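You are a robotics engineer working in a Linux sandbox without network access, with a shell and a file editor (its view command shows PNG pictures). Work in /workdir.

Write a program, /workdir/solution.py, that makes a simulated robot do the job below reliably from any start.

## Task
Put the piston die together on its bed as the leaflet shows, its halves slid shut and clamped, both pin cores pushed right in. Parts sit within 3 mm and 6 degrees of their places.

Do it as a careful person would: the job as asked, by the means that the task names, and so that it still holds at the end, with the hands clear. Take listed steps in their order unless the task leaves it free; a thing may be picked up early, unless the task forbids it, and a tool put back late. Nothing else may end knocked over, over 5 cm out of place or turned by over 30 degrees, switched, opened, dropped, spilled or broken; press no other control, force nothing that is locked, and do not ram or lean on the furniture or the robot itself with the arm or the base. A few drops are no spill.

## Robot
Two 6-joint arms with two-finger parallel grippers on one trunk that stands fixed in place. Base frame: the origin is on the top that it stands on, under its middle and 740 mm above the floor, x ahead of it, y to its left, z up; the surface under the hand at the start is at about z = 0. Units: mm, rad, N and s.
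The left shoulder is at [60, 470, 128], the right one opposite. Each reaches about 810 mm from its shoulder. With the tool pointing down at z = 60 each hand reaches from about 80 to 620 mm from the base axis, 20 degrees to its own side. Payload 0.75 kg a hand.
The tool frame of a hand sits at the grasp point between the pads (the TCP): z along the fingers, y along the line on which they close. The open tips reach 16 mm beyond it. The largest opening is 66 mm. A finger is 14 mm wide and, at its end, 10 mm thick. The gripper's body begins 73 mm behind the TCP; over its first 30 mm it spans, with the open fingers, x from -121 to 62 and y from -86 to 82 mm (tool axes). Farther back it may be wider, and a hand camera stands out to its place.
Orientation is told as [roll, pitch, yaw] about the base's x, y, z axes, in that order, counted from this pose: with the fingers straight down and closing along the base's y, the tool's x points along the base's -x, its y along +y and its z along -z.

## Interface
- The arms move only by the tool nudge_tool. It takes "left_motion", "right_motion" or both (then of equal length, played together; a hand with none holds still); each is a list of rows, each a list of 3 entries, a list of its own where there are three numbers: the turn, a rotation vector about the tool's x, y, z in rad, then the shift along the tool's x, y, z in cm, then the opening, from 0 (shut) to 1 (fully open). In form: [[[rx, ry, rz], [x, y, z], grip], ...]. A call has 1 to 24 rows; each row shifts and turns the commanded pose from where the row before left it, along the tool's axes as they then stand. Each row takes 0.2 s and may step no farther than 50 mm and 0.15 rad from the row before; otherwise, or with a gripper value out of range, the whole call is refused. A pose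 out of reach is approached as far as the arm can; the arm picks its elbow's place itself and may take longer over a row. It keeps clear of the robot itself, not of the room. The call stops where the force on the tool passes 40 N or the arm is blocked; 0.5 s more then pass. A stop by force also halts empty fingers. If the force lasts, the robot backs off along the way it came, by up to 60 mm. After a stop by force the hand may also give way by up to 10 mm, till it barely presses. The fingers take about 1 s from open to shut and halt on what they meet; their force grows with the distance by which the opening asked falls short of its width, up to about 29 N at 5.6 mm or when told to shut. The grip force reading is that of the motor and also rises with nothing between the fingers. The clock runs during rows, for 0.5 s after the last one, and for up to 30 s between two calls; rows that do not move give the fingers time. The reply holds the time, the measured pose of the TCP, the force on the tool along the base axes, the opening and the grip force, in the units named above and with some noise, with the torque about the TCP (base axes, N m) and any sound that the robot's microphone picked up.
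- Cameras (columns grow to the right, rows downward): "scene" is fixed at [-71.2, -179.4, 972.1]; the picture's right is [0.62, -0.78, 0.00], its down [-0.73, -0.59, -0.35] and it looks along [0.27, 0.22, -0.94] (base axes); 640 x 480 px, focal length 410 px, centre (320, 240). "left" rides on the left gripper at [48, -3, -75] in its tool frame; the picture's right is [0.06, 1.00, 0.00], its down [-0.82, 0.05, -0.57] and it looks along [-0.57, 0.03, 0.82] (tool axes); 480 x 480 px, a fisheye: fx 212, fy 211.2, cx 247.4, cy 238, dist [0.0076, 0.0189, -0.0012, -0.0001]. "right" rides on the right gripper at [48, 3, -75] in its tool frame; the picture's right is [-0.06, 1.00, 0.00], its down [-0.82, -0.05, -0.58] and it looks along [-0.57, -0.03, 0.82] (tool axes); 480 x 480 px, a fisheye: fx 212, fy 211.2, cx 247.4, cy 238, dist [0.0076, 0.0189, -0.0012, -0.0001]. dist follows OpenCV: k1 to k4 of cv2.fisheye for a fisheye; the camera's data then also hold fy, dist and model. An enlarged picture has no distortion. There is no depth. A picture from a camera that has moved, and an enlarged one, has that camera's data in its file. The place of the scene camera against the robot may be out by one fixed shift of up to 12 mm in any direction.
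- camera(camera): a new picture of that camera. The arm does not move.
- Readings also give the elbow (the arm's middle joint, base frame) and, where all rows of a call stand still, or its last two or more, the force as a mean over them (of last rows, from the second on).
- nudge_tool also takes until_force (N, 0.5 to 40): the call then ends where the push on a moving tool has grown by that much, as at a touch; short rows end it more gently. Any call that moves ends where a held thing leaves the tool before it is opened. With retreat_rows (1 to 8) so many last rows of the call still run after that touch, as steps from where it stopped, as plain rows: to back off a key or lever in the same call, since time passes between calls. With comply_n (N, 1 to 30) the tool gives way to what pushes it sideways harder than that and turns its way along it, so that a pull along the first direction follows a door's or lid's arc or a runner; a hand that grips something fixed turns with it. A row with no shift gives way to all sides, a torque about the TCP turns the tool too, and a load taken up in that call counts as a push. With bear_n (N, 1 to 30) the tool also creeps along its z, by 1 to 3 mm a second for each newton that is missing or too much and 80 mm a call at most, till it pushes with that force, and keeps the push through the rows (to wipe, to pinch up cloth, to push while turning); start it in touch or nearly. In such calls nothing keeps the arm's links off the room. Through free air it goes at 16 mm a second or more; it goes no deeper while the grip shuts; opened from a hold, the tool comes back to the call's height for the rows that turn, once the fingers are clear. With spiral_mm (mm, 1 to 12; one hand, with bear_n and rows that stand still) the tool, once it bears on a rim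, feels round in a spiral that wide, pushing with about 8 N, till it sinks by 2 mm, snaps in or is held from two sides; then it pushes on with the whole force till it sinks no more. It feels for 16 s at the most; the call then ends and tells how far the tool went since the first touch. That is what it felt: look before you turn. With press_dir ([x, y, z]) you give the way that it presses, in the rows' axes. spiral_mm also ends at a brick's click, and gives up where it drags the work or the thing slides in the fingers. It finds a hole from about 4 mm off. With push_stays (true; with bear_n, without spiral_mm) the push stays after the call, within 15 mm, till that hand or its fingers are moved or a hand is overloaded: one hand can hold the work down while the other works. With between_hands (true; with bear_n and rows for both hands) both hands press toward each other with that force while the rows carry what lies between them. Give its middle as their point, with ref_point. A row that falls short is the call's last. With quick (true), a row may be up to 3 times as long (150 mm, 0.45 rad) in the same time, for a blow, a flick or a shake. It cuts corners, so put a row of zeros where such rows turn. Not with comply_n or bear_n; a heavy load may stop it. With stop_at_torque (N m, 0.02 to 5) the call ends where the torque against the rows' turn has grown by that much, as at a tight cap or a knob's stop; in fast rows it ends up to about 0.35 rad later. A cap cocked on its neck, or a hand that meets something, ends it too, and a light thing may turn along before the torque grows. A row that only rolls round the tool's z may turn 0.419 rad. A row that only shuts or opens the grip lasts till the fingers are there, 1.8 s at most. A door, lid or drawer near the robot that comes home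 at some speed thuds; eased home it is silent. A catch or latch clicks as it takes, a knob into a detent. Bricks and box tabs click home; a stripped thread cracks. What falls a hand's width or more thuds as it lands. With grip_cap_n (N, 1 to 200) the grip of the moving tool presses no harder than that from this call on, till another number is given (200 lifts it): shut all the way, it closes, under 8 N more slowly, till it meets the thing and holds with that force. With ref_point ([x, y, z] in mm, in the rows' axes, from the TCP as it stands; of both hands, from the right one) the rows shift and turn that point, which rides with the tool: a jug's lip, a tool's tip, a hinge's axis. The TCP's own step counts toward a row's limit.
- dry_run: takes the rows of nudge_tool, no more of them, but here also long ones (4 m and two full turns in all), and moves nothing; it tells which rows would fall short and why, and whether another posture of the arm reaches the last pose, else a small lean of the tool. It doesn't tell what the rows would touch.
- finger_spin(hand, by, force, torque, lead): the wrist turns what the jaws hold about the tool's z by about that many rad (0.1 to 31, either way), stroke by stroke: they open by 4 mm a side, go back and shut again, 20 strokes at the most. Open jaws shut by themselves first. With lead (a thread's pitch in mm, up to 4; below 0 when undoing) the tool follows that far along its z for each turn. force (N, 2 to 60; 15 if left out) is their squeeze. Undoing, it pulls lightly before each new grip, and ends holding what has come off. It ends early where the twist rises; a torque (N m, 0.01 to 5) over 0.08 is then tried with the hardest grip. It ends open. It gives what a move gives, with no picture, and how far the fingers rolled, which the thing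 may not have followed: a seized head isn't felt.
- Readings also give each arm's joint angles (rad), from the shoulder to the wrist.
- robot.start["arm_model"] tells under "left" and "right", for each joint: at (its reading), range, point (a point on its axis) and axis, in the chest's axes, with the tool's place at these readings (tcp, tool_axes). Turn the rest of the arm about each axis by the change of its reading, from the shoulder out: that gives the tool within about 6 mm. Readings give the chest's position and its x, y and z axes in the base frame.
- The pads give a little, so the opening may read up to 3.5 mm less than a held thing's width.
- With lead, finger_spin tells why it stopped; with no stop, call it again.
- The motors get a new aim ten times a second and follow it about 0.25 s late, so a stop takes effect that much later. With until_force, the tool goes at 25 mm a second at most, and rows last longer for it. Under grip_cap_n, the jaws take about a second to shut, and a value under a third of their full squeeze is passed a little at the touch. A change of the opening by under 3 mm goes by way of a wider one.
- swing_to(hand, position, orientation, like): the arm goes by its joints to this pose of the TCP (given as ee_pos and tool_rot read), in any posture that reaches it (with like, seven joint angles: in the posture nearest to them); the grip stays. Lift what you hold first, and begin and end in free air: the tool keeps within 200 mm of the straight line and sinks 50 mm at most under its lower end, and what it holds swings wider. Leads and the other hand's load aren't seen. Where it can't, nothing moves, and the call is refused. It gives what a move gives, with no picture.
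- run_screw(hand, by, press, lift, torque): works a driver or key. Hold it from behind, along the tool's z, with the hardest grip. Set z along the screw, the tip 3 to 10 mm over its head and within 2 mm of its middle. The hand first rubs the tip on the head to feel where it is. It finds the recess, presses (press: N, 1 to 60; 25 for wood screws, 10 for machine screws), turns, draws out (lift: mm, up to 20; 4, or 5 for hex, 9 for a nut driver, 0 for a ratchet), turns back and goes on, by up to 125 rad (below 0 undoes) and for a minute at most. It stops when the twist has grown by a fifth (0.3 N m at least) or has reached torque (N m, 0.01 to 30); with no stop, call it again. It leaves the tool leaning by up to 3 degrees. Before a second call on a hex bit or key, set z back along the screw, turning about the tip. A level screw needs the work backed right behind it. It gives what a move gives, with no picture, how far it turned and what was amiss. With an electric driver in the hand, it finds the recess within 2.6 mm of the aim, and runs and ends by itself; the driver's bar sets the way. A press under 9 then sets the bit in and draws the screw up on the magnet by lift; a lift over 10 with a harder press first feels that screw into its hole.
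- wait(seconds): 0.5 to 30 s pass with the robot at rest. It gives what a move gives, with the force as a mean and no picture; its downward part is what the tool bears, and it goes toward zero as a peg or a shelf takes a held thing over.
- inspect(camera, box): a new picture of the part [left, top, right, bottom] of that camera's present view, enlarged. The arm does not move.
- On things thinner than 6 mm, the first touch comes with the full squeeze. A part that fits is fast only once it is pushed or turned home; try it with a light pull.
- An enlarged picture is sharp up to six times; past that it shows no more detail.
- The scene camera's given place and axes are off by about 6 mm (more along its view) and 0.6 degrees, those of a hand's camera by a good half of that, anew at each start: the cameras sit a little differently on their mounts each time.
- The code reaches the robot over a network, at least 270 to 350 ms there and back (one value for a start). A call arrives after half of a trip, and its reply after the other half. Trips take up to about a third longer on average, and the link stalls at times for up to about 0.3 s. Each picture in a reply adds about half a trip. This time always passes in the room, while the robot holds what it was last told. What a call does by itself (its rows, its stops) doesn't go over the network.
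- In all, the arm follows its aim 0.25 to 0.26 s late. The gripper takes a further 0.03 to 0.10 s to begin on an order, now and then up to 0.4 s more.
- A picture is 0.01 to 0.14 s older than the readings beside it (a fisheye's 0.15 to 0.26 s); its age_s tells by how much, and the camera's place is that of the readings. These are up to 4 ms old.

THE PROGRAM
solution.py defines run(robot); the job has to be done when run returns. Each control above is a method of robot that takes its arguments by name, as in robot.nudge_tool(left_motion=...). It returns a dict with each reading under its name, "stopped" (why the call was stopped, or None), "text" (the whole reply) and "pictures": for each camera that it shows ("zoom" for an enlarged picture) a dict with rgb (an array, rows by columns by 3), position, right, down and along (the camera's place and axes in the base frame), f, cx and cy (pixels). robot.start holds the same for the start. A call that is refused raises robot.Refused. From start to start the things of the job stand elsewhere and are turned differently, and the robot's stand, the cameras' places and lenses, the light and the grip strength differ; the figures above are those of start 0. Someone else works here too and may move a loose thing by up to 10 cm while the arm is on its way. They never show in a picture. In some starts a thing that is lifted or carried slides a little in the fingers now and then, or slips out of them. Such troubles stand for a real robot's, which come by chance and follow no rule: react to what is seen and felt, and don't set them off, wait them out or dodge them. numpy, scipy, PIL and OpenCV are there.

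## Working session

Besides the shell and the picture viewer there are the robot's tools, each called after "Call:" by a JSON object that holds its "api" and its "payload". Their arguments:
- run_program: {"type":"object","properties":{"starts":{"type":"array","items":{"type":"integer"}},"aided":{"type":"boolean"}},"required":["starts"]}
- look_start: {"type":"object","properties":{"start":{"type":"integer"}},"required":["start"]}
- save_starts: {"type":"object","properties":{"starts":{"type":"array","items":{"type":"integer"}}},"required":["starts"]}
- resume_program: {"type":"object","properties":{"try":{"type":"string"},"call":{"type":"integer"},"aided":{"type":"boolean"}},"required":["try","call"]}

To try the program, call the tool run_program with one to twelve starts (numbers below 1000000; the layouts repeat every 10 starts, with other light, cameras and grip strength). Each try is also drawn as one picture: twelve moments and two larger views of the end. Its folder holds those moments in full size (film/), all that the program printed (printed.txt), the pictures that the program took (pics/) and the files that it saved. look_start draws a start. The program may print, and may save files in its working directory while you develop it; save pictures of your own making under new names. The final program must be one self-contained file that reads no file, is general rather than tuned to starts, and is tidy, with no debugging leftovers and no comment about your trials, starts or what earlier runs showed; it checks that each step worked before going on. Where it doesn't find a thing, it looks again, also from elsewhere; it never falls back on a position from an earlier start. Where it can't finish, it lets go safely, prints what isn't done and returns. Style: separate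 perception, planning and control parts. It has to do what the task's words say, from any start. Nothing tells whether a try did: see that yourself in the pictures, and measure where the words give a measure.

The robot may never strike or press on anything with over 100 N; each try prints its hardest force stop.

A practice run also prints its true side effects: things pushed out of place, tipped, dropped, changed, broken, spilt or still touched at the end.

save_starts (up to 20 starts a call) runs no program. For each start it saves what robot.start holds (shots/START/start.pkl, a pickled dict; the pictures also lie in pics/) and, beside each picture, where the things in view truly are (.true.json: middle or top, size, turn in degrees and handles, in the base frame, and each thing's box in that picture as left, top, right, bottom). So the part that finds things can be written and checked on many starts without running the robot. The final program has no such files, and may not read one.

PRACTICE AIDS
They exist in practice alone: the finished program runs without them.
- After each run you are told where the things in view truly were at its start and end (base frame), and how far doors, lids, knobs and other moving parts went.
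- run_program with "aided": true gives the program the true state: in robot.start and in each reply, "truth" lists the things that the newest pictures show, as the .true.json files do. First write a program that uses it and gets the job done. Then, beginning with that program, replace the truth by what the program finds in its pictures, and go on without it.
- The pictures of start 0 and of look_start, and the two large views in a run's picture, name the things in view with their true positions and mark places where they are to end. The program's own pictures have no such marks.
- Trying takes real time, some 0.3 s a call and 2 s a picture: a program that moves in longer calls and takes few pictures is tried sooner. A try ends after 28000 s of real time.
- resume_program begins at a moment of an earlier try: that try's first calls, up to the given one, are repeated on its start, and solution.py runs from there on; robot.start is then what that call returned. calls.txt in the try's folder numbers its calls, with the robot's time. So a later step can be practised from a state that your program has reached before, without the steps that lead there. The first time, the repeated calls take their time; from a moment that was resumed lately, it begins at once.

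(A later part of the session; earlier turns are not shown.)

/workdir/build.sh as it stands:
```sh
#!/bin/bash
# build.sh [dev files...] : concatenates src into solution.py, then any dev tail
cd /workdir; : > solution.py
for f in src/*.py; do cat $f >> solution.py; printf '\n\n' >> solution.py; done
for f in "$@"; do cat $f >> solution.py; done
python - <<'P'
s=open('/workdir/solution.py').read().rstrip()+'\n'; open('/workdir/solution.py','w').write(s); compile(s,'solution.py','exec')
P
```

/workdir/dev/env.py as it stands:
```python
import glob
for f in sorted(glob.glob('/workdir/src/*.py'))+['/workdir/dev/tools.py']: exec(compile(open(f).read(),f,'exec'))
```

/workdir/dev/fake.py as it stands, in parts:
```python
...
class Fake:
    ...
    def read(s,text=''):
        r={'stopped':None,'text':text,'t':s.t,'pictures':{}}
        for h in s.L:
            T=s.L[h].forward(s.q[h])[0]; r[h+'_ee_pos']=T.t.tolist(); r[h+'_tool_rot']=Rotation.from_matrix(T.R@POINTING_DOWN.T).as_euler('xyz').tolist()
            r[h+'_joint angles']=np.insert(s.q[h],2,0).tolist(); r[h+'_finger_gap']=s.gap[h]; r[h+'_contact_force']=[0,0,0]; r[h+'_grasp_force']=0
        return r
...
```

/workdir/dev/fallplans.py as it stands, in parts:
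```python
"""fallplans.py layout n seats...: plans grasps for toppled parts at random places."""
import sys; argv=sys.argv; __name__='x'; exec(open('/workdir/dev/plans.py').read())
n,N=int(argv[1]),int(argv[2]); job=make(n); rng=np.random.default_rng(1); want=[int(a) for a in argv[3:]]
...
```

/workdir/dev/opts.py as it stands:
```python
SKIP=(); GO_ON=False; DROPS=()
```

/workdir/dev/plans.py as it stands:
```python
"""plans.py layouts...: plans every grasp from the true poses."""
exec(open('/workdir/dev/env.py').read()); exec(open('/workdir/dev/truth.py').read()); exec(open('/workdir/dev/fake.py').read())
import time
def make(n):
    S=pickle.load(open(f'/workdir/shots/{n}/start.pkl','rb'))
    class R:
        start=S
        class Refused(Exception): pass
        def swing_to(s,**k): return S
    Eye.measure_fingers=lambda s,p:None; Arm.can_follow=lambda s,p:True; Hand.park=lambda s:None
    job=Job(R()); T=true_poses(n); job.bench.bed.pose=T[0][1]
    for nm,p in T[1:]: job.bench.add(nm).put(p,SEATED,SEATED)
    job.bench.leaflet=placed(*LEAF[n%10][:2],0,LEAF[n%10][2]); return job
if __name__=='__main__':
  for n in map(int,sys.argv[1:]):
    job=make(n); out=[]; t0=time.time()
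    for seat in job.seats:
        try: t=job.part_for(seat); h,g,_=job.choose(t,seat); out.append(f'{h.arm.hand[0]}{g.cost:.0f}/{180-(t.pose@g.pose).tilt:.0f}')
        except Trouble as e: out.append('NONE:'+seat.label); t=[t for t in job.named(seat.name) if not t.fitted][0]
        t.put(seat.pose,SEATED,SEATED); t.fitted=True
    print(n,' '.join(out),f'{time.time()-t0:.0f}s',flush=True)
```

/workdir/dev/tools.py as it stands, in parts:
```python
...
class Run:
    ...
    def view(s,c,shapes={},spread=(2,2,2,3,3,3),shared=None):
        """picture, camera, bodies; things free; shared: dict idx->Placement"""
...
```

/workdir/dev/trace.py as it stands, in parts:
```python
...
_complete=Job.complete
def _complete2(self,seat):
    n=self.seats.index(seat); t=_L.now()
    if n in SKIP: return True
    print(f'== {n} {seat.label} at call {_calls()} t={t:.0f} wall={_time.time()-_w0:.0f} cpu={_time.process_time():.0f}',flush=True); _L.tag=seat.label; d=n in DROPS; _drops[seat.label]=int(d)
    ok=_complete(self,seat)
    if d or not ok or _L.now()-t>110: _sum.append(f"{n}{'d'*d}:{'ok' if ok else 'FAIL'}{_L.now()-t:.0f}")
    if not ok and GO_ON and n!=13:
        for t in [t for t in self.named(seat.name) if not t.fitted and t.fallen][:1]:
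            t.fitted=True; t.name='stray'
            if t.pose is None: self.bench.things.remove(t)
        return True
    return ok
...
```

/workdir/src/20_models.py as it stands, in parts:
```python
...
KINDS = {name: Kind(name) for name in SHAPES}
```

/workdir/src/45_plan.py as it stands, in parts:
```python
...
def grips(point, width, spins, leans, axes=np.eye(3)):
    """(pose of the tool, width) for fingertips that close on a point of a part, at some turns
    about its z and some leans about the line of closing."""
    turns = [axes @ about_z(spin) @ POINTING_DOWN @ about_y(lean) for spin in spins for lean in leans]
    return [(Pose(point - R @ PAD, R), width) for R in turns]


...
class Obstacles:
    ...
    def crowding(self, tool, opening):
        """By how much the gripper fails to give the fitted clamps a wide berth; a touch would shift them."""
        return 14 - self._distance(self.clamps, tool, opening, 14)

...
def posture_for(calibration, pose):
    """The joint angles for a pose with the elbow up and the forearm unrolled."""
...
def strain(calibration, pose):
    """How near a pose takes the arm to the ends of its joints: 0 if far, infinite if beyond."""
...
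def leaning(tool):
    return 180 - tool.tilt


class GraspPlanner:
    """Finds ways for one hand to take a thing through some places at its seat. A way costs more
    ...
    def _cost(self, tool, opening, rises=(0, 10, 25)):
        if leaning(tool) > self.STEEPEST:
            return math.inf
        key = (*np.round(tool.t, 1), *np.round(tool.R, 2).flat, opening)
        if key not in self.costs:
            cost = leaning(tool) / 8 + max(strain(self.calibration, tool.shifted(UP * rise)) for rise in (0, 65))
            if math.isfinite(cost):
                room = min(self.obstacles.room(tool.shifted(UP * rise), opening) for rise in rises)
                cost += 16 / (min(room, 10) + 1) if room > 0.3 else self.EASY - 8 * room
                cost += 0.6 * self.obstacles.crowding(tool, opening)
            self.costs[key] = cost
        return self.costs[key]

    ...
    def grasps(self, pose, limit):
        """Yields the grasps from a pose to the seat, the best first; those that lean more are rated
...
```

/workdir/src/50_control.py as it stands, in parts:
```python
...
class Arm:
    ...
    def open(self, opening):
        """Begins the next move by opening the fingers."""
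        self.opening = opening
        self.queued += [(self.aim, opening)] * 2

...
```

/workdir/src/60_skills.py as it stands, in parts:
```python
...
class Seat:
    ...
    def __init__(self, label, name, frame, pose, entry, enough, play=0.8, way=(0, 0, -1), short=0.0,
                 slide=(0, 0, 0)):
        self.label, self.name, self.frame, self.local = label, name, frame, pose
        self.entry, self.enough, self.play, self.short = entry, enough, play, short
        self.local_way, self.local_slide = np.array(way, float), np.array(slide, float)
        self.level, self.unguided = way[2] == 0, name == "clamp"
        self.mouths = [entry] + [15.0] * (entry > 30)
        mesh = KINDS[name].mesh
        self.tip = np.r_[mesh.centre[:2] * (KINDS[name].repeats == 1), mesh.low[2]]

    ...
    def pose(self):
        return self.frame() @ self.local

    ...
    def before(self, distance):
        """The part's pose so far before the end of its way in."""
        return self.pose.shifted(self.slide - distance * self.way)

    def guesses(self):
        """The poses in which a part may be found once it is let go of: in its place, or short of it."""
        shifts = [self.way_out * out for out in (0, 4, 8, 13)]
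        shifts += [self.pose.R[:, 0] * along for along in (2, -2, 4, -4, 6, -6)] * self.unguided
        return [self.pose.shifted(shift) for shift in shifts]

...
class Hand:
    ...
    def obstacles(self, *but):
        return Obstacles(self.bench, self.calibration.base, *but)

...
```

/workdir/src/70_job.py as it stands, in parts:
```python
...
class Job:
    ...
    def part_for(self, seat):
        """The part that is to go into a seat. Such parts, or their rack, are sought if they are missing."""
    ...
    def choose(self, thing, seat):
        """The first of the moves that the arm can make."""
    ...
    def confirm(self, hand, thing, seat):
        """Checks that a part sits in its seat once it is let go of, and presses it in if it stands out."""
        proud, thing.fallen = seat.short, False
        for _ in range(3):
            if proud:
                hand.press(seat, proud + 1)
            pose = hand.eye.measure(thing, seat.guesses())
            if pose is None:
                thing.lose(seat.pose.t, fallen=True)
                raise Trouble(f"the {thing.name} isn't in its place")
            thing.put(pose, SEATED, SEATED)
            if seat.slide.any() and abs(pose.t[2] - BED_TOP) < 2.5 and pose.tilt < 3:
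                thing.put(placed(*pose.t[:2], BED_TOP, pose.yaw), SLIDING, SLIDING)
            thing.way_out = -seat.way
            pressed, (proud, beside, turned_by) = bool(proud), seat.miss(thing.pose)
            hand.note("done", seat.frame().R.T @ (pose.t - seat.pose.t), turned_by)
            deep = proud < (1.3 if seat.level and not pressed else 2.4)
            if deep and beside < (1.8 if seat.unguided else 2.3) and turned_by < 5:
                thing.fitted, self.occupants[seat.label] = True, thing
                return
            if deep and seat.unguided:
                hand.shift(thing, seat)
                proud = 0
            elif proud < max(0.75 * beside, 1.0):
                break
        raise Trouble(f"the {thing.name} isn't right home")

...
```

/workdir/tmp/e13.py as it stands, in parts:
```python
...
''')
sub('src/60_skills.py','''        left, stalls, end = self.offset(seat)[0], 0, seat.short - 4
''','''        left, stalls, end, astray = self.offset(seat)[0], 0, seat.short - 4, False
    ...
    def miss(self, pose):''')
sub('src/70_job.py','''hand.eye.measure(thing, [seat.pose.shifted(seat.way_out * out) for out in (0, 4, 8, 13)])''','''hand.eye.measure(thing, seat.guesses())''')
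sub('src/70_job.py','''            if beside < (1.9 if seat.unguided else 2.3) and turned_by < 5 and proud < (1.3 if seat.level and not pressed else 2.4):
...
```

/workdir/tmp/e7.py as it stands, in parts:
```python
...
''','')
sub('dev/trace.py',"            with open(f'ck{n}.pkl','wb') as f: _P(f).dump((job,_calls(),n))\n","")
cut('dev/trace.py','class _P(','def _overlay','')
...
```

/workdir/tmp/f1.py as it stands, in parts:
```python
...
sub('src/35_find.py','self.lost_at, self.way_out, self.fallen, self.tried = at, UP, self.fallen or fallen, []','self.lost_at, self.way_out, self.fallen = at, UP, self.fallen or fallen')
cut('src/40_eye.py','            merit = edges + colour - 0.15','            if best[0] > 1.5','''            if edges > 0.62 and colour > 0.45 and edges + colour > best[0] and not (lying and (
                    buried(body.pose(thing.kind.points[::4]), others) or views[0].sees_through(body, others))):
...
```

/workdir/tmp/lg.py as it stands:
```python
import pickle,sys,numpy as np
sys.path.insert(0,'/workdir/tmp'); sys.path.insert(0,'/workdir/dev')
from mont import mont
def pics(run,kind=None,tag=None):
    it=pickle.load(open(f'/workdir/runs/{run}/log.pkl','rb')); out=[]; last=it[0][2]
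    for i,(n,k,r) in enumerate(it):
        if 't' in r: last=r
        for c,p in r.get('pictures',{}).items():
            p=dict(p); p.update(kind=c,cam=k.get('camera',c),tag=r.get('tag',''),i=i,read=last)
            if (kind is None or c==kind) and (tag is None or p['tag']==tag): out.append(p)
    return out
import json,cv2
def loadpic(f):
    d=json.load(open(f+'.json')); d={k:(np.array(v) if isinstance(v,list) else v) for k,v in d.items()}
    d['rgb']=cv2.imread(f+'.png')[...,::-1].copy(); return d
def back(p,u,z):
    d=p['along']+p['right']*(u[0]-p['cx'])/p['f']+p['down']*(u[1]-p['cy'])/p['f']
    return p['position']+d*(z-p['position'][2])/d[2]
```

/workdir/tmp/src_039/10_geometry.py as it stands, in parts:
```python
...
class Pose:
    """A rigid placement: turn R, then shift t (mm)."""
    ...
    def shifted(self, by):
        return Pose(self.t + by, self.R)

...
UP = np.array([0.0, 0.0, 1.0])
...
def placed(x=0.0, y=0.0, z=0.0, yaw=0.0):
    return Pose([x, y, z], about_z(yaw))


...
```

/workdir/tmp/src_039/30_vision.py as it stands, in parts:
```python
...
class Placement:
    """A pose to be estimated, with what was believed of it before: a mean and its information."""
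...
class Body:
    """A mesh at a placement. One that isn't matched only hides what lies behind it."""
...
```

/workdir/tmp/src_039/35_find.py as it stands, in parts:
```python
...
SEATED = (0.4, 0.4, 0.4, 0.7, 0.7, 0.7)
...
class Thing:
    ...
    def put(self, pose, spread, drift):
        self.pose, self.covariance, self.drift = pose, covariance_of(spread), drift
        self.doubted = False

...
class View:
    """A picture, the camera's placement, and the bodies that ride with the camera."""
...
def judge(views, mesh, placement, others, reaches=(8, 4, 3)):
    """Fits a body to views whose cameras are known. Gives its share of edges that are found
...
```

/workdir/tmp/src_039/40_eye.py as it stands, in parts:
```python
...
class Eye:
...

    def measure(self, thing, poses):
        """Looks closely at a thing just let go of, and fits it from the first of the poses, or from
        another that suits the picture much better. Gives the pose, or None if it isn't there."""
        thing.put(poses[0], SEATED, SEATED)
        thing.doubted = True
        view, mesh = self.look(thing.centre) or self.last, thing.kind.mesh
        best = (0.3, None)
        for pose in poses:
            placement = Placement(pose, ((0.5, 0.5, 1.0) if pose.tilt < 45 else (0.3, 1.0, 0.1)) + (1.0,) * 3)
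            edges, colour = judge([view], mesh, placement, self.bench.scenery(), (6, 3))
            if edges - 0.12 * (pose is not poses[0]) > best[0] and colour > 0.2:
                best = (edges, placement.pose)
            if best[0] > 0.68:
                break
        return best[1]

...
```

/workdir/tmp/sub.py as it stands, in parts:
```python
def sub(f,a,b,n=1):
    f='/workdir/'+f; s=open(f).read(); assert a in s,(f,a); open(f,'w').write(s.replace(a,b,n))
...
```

```bash
cd /workdir; export OMP_NUM_THREADS=1; cat > tmp/cl.py <<'P'
exec(open('/workdir/dev/plans.py').read().split("if __name__")[0])
for n in map(int,sys.argv[1:]):
    job=make(n); out=[]
    for seat in job.seats:
        t=job.part_for(seat); h,g,goal=job.choose(t,seat)
        tool=goal.before(goal.short)@g.pose
        out.append(f'{h.arm.hand[0]}{g.cost:.0f}/{180-(t.pose@g.pose).tilt:.0f}'+(f'[{14-h.obstacles(t).crowding(tool,g.release):.0f}]' if job.seats.index(seat) in (9,10,11,12,13) else ''))
        t.put(seat.pose,SEATED,SEATED); t.fitted=True; job.occupants[seat.label]=t
    for seat in job.seats[5:7]:
        t=job.occupants[seat.label]
        for h in job.hands:
            g=next(GraspPlanner(h.calibration,h.obstacles(t),t,[seat.pose]).grasps(t.pose,30),None)
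            out.append(f'{seat.label[0]}:{h.arm.hand[0]}'+(f'{g.cost:.0f}/{leaning(t.pose@g.pose):.0f}/{g.width:.0f}' if g else '-'))
    print(n,*out,flush=True)
P
(python tmp/cl.py 0 1 2 3 4 > tmp/o1.txt 2>&1 &) ; python tmp/cl.py 5 6 7 8 9; sleep 3; cat tmp/o1.txt; sed -n '/^class Run/,$p' dev/tools.py
```

```text
5 l3/0 l6/0 l5/0 l4/0 r4/0 l5/0 l5/0 l9/0 r9/0 l11/0[14] r5/0[11] r5/0[11] r8/0[12] r3/0[14] r3/0 r6/0 f:r6/0/30 f:l6/0/30 n:r8/0/30 n:l8/0/30
6 l3/0 l6/0 l5/0 l4/0 r4/0 l5/0 l5/0 l9/0 r9/0 l11/0[14] r12/10[7] r5/0[11] r8/0[12] r6/0[14] r4/0 r7/10 f:r11/0/30 f:l6/0/30 n:r6/0/30 n:l6/0/30
7 l4/0 l6/0 l5/0 l4/0 r4/0 l8/10 l6/0 l9/0 r9/0 l11/0[14] r5/0[11] r5/0[11] r8/0[12] r3/0[14] r3/0 r8/0 f:r6/0/30 f:l11/0/30 n:r6/0/30 n:l6/0/30
8 l4/0 l6/0 l5/0 l4/0 r4/0 l8/10 l5/0 l9/0 r9/0 l11/0[14] r5/0[11] r5/0[11] r8/0[12] r3/0[14] r3/0 r4/0 f:r6/0/30 f:l11/0/30 n:r6/0/30 n:l6/0/30
9 l3/0 l6/0 l5/0 l4/0 r4/0 l5/0 l5/0 l9/0 r9/0 l11/0[14] r5/0[11] r5/0[11] r8/0[12] r3/0[14] r3/0 r7/0 f:r6/0/30 f:l6/0/30 n:r8/0/30 n:l8/0/30
0 l3/0 l6/0 l5/0 l4/0 r4/0 l4/0 l5/0 l9/0 r9/0 l12/0[14] r12/10[7] r5/0[11] r8/0[12] r6/0[14] r4/0 r7/10 f:r11/0/30 f:l6/0/30 n:r6/0/30 n:l6/0/30
1 l3/0 l6/0 l5/0 l4/0 r4/0 l9/0 l6/0 l9/0 r9/0 l11/0[14] r5/0[11] r5/0[11] r8/0[12] r3/0[14] r3/0 r4/0 f:r6/0/30 f:l6/0/30 n:r8/0/30 n:l8/0/30
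2 l3/0 l6/0 l5/0 l4/0 r4/0 l4/0 l5/0 l9/0 r9/0 l11/0[14] r12/10[7] r5/0[11] r8/0[12] r6/0[14] r4/0 r7/10 f:r11/0/30 f:l6/0/30 n:r6/0/30 n:l6/0/30
3 l3/0 l6/0 l5/0 l4/0 r4/0 l4/0 l5/0 l9/0 r9/0 l11/0[14] r12/10[7] r5/0[11] r8/0[12] r6/0[14] r4/0 r6/10 f:r11/0/30 f:l6/0/30 n:r6/0/30 n:l6/0/30
class Run:
    def __init__(s,n,start="*"):
        s.dir=glob.glob(f"/workdir/runs/{n:03d}_start{start}")[0]; s.log=load_log(s.dir); s.states=pickle.load(open(s.dir+'/states.pkl','rb'))
    def picture(s,c):
        st=s.states[c]; d=list(s.log[st['i']][2]['pictures'].values())[0]
        return Picture(d,Picture(s.log[0][2]['pictures'][st['hand']]).table,'zoom' not in s.log[st['i']][2]['pictures'])
    def view(s,c,shapes={},spread=(2,2,2,3,3,3),shared=None):
        """picture, camera, bodies; things free; shared: dict idx->Placement"""
        st=s.states[c]; cam=Placement(Pose(*st['cam']),(2,2,2,1,1,1)); out=[]
        def mk(name,pl,**k): return shapes[name].body(pl,**k) if name in shapes else Body(KINDS[name].mesh,pl,**k)
        for idx,name,p,_ in st['things']:
            pl=Placement(Pose(*p),None if name=='bed' else FIXED if name in SEATS else spread)
            if shared is not None: pl=shared.setdefault(idx,pl)
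            out.append(mk(name,pl))
        if st['held']: out.append(mk(st['held'][0],Placement(Pose(*st['held'][1]),spread)))
        return s.picture(c),cam,out+gripper_bodies(cam,cam.pose.inverse@Pose(*st['tool']),st['gap'])
def sheet(sets,cols=4,size=440,g=.7):
    ims=[]
    for p in sets:
        q=copy.copy(p); q.picture=copy.copy(p.picture); q.picture.rgb=gam(p.picture.rgb,g); im=overlay(q,1); ims.append(im if im.shape[0]==im.shape[1]==size else cv2.resize(im[:,(im.shape[1]-im.shape[0])//2:][:,:im.shape[0]],(size,size),interpolation=cv2.INTER_AREA))
    while len(ims)%cols: ims.append(ims[0]*0)
    cv2.imwrite('/workdir/tmp/m.png',np.vstack([np.hstack(ims[i:i+cols]) for i in range(0,len(ims),cols)])[...,::-1])
```

```bash
cd /workdir; export OMP_NUM_THREADS=1; sed -i 's/cost += 0.6 \* self.obstacles.crowding(tool, opening)/cost += self.obstacles.crowding(tool, opening)/; s/return 14 - self._distance(self.clamps, tool, opening, 14)/return 12 - self._distance(self.clamps, tool, opening, 12)/' src/45_plan.py; sed -i 's/{14-h/{12-h/' tmp/cl.py; (python tmp/cl.py 0 1 > tmp/o1.txt 2>&1 &) ; cat > tmp/ms.py <<'P'
exec(open('/workdir/dev/env.py').read())
for s,calls in (('152',(340,350,365,366,413,462)),('147',(287,305,319,408,444))):
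  R=Run(41,s); ref=None
  for c in sorted(R.states):
    cl=[(i,Pose(*p)) for i,n,p,f in R.states[c]['things'] if n=='clamp' and f]
    if cl: ref=cl[0]; break
  for c in calls:
    st=R.states[c]; pic,cam,bodies=R.view(c); k=[i for i,(idx,*_) in enumerate(st['things']) if idx==ref[0]][0]; n=len(st['things'])
    others=[Body(b.mesh,Placement(b.pose),False) for i,b in enumerate(bodies[:n]) if i!=k]; v=View(pic,Placement(cam.pose),[b for b in bodies[n:] if b.placement is cam]); out=[]
    for dx in (0,2,-2,4,-4,6):
        pl=Placement(ref[1].shifted([dx,0,0]),(.5,.5,1,1,1,1)); e,co=judge([v],KINDS['clamp'].mesh,pl,others,(6,3)); out.append(f'{dx}:{e:.2f}/{pl.pose.t[0]-ref[1].t[0]:.1f}')
    print(s,c,*out)
P
python tmp/ms.py; sleep 5; cat tmp/o1.txt
```

```text
152 340 0:0.86/-0.0 2:0.50/1.1 -2:0.46/-2.0 4:0.18/3.9 -4:0.29/-4.1 6:0.27/6.2
152 350 0:0.35/0.7 2:0.89/2.7 -2:0.45/-2.3 4:0.90/3.5 -4:0.45/-3.6 6:0.59/4.7
152 365 0:0.88/1.3 2:0.96/2.4 -2:0.31/-1.7 4:0.96/3.1 -4:0.24/-3.8 6:0.89/3.7
152 366 0:0.60/0.7 2:0.89/2.5 -2:0.54/0.2 4:0.82/2.7 -4:0.17/-3.7 6:0.62/5.7
152 413 0:0.21/0.6 2:0.39/2.4 -2:0.20/-2.3 4:0.42/3.6 -4:0.47/-4.3 6:0.17/5.4
152 462 0:0.59/-0.1 2:0.84/2.4 -2:0.61/-2.3 4:0.96/3.7 -4:0.58/-3.8 6:0.33/4.5
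147 287 0:0.00/0.0 2:0.00/2.0 -2:0.50/-1.8 4:0.00/4.0 -4:0.42/-3.9 6:0.00/6.0
147 305 0:0.56/0.5 2:0.88/2.2 -2:0.45/-1.9 4:0.91/3.2 -4:0.49/-3.9 6:0.68/5.3
147 319 0:0.56/-0.2 2:0.94/2.1 -2:0.56/-1.4 4:0.59/3.8 -4:0.12/-4.1 6:0.33/5.8
147 408 0:0.54/0.1 2:0.95/2.3 -2:0.42/-1.8 4:0.95/3.6 -4:0.53/-4.0 6:0.72/5.9
147 444 0:0.95/1.0 2:0.96/2.0 -2:0.64/-2.4 4:0.96/3.2 -4:0.58/-3.6 6:0.96/4.5
4 l3/0 l6/0 l5/0 l4/0 r4/0 l4/0 l5/0 l9/0 r9/0 l17/0[14] r12/10[7] r5/0[11] r8/0[12] r6/0[14] r4/0 r7/10 f:r11/0/30 f:l6/0/30 n:r6/0/30 n:l6/0/30
```

```bash
cd /workdir; export OMP_NUM_THREADS=1; sed -i 's/(.5,.5,1,1,1,1)/(3,.5,.7,1,1,1)/' tmp/ms.py; python tmp/ms.py; python tmp/cl.py 0 1
```

```text
152 340 0:0.86/-0.0 2:0.52/0.5 -2:0.54/-0.2 4:0.19/4.1 -4:0.31/-4.4 6:0.28/6.9
152 350 0:0.39/1.9 2:0.89/2.9 -2:0.45/-2.7 4:0.85/2.9 -4:0.47/-2.8 6:0.59/3.5
152 365 0:0.97/2.5 2:0.97/2.6 -2:0.95/2.6 4:0.97/2.6 -4:0.33/-1.1 6:0.93/2.6
152 366 0:0.66/1.4 2:0.90/2.5 -2:0.55/0.7 4:0.88/2.6 -4:0.19/-2.6 6:0.63/5.6
152 413 0:0.24/2.6 2:0.40/3.0 -2:0.23/-3.4 4:0.39/3.1 -4:0.48/-4.8 6:0.14/4.6
152 462 0:0.60/-0.1 2:0.86/2.7 -2:0.60/-2.6 4:0.96/3.4 -4:0.60/-3.6 6:0.69/4.4
147 287 0:0.00/0.0 2:0.00/2.0 -2:0.43/-1.5 4:0.00/4.0 -4:0.42/-3.8 6:0.00/6.0
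147 305 0:0.56/1.4 2:0.88/2.4 -2:0.50/-1.5 4:0.86/2.4 -4:0.48/-3.8 6:0.76/3.5
147 319 0:0.54/-0.8 2:0.94/2.2 -2:0.55/-0.8 4:0.57/3.5 -4:0.12/-4.2 6:0.33/5.6
147 408 0:0.54/0.4 2:0.94/2.8 -2:0.53/-4.0 4:0.94/2.9 -4:0.53/-4.1 6:0.69/5.9
147 444 0:0.96/2.0 2:0.94/2.1 -2:0.69/-3.0 4:0.94/2.2 -4:0.60/-3.1 6:0.98/2.3
0 l3/0 l6/0 l5/0 l4/0 r4/0 l4/0 l5/0 l9/0 r9/0 l12/0[12] r12/10[7] r4/0[11] r7/0[12] r6/0[12] r4/0 r7/10 f:r11/0/30 f:l6/0/30 n:r6/0/30 n:l6/0/30
1 l3/0 l6/0 l5/0 l4/0 r4/0 l9/0 l6/0 l9/0 r9/0 l11/0[12] r4/0[11] r4/0[11] r7/0[12] r3/0[12] r3/0 r4/0 f:r6/0/30 f:l6/0/30 n:r8/0/30 n:l8/0/30
```

```bash
cd /workdir; export OMP_NUM_THREADS=1; cat > tmp/cl2.py <<'P'
exec(open('/workdir/dev/plans.py').read().split("if __name__")[0])
job=make(0)
for seat in job.seats[:10]:
    t=job.part_for(seat); t.put(seat.pose,SEATED,SEATED); t.fitted=True
seat=job.seats[10]; t=job.part_for(seat); h=job.hands[0]; O=h.obstacles(t)
for lean in (0,10,-10,20,-20):
    g=grips((0,0,20.5),9.9,[0],[lean])[0][0]; out=[]
    for spin in range(0,360,15):
        tool=seat.pose@placed(yaw=spin)@g; s=max(strain(h.calibration,tool.shifted(UP*r)) for r in (0,65+22))
        if s<6: out.append(f'{spin}:{s:.1f}/{12-O.crowding(tool,16.9):.0f}/q{posture_for(h.calibration,tool)[2]:.2f}')
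    print(lean,*out)
P
python tmp/cl2.py
```

```text
0
10 210:1.9/6/q0.90 225:1.1/6/q0.95 240:3.4/6/q0.99 270:2.1/1/q0.98 285:1.4/3/q0.93 300:2.5/4/q0.87
-10 30:3.3/6/q0.85 45:2.0/6/q0.90 60:1.5/6/q0.92 75:1.5/4/q0.93 90:1.7/4/q0.92 105:2.3/7/q0.88
20 195:0.5/5/q1.00 210:0.0/6/q1.12 225:0.0/6/q1.21 240:2.2/5/q1.26 270:0.7/0/q1.24 285:0.0/1/q1.18 300:0.0/3/q1.07 315:1.2/5/q0.93
-20 15:0.8/5/q0.97 30:0.0/6/q1.08 45:0.0/6/q1.17 60:0.0/5/q1.21 75:0.0/3/q1.22 90:0.0/3/q1.20 105:0.0/6/q1.14 120:0.0/8/q1.04 135:1.7/9/q0.90
```

```bash
cd /workdir/tmp; cat > e14.py <<'P'
from sub import *
sub('src/40_eye.py','def measure(self, thing, poses):','def measure(self, thing, poses, spread):')
sub('src/40_eye.py','Placement(pose, ((0.5, 0.5, 1.0) if pose.tilt < 45 else (0.3, 1.0, 0.1)) + (1.0,) * 3)','Placement(pose, spread + (1.0, 1.0, 1.0))')
sub('src/70_job.py','hand.eye.measure(thing, seat.guesses())','hand.eye.measure(thing, seat.guesses(), seat.spread)')
sub('src/60_skills.py','''        self.mouths =''','''        self.spread = (0.3, 1.0, 0.1) if self.level else (3.0, 0.5, 0.7) if self.unguided else (0.5, 0.5, 1.0)
        self.mouths =''')
P
python e14.py; cd ..; sed -n '/^class Placement/,/^class Body/p' src/30_vision.py; tmp/q.sh 041 153 7 7; grep -A14 "== 7 " runs/041_start153/trace.txt | cut -c1-200
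```

```text
class Placement:
    """A pose to be estimated, with what was believed of it before: a mean and its information."""

    def __init__(self, pose, spread=None, axes=None):
        self.pose = self.prior = pose
        self.information = None if spread is None else information_of(spread, axes)
        self.covariance = None


def information_of(spread, axes=None):
    """Information of spreads along and about three axes (mm, degrees)."""
    spread = np.r_[spread[:3], np.radians(spread[3:])]
    frame = np.kron(np.eye(2), np.eye(3) if axes is None else axes)
    return frame @ np.diag(spread ** -2.0) @ frame.T


class Body:
== 7 left pin core at call 175 t=381 wall=561 cpu=65
 [176] grasp left 8.48 21.20 1.03 15.00 left pin core
 [181] !! None None left hand out of reach, approached as far as the arm can: row 3 (row 3: the arm would meet the robot's body; s
left pin core: something keeps the fingers from the pin core
 [185] found pin core [176.33 333.59 15.78] 89.76 89.20
 [186] grasp left 18.29 21.20 0.24 15.00 left pin core
 [214] done [0.22 0.22 0.05] 2.32
== 7 left pin core at call 175 t=381 wall=561 cpu=65
  [176] grasp left 8.48 21.20 1.03 15.00 left pin core
  [181] !! None None left hand out of reach, approached as far as the arm can: row 3 (row 3: the arm would meet the robot's body; short by 3.0 mm and 0.0 rad) | left joints allow a turn about the tool
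left pin core: something keeps the fingers from the pin core
  [185] glimpsed pin core [176.33 333.59  15.78] 89.76 89.20
  [185] found pin core [176.33 333.59  15.78] 89.76 89.20
  [186] grasp left 18.29 21.20 0.24 15.00 left pin core
  [191] at grasp [ 0.35 -0.01 -0.92]
  [193] held True  [-0.34  0.26  0.33] [ 0.62  1.34 -0.12] 20.9
  [199] line 5.29 [-0.14  0.    1.21] 0.66
  [201] line 3.80 [-0.38  0.    1.13] 0.21
  [203] line 2.98 [-0.85  0.   -0.68] 0.13
  [205] line 3.12 [ 1.27 -0.   -0.26] 0.26
  [207] line 1.30 [ 0.22 -0.   -0.74] 0.30
  [208] feed 23.17 [ 0.84 -0.    0.44] [-0.7  4.2 -0.5]
```

```bash
cd /workdir; python - <<'P'
s=open('dev/trace.py').read()
s=s.replace("GO_ON=False; DROPS=()\n","GO_ON=False; DROPS=(); OFFSETS={}\n",1)
s=s.replace("    ok=_complete(self,seat)\n","    local=seat.local; seat.local=local.shifted([OFFSETS.get(n,0),0,0]); ok=_complete(self,seat); seat.local=local\n",1)
open('dev/trace.py','w').write(s)
P
echo "OFFSETS={5:3.5,6:-3.5}" > dev/opts.py; ./build.sh dev/log.py dev/trace.py; OMP_NUM_THREADS=1 timeout 500 python -u dev/smoke.py 2 5 6 2>&1 | tail -20
```

```text
== 5 far clamp 16 cpu=31
== 5 far clamp at call 16 t=35 wall=1797906911 cpu=31
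  [17] grasp left 3.05 30.00 0.01 0.00 far clamp
  [22] at grasp [ 0.09 -0.06 -0.01]
  [29] line 6.64 [-0.03  0.05  0.  ] 0.08
  [30] feed 14.68 [-0.08 -0.04  0.  ] [0 0 0]
  [31] centre 7.04 [-0.07 -0.04  0.  ]
  [32] centre 5.52 [-0.06 -0.03  0.  ]
  [33] feed -4.00 [-0.48  0.66 -0.  ] [0 0 0]
FAKE seated from [-0.63  0.76 -3.96]
    judge [0.98 0.98]
  [35] done [ 0.09  0.03 -0.08] 0.14
True
sim 68.45000000000027 real 37.0701801776886
```

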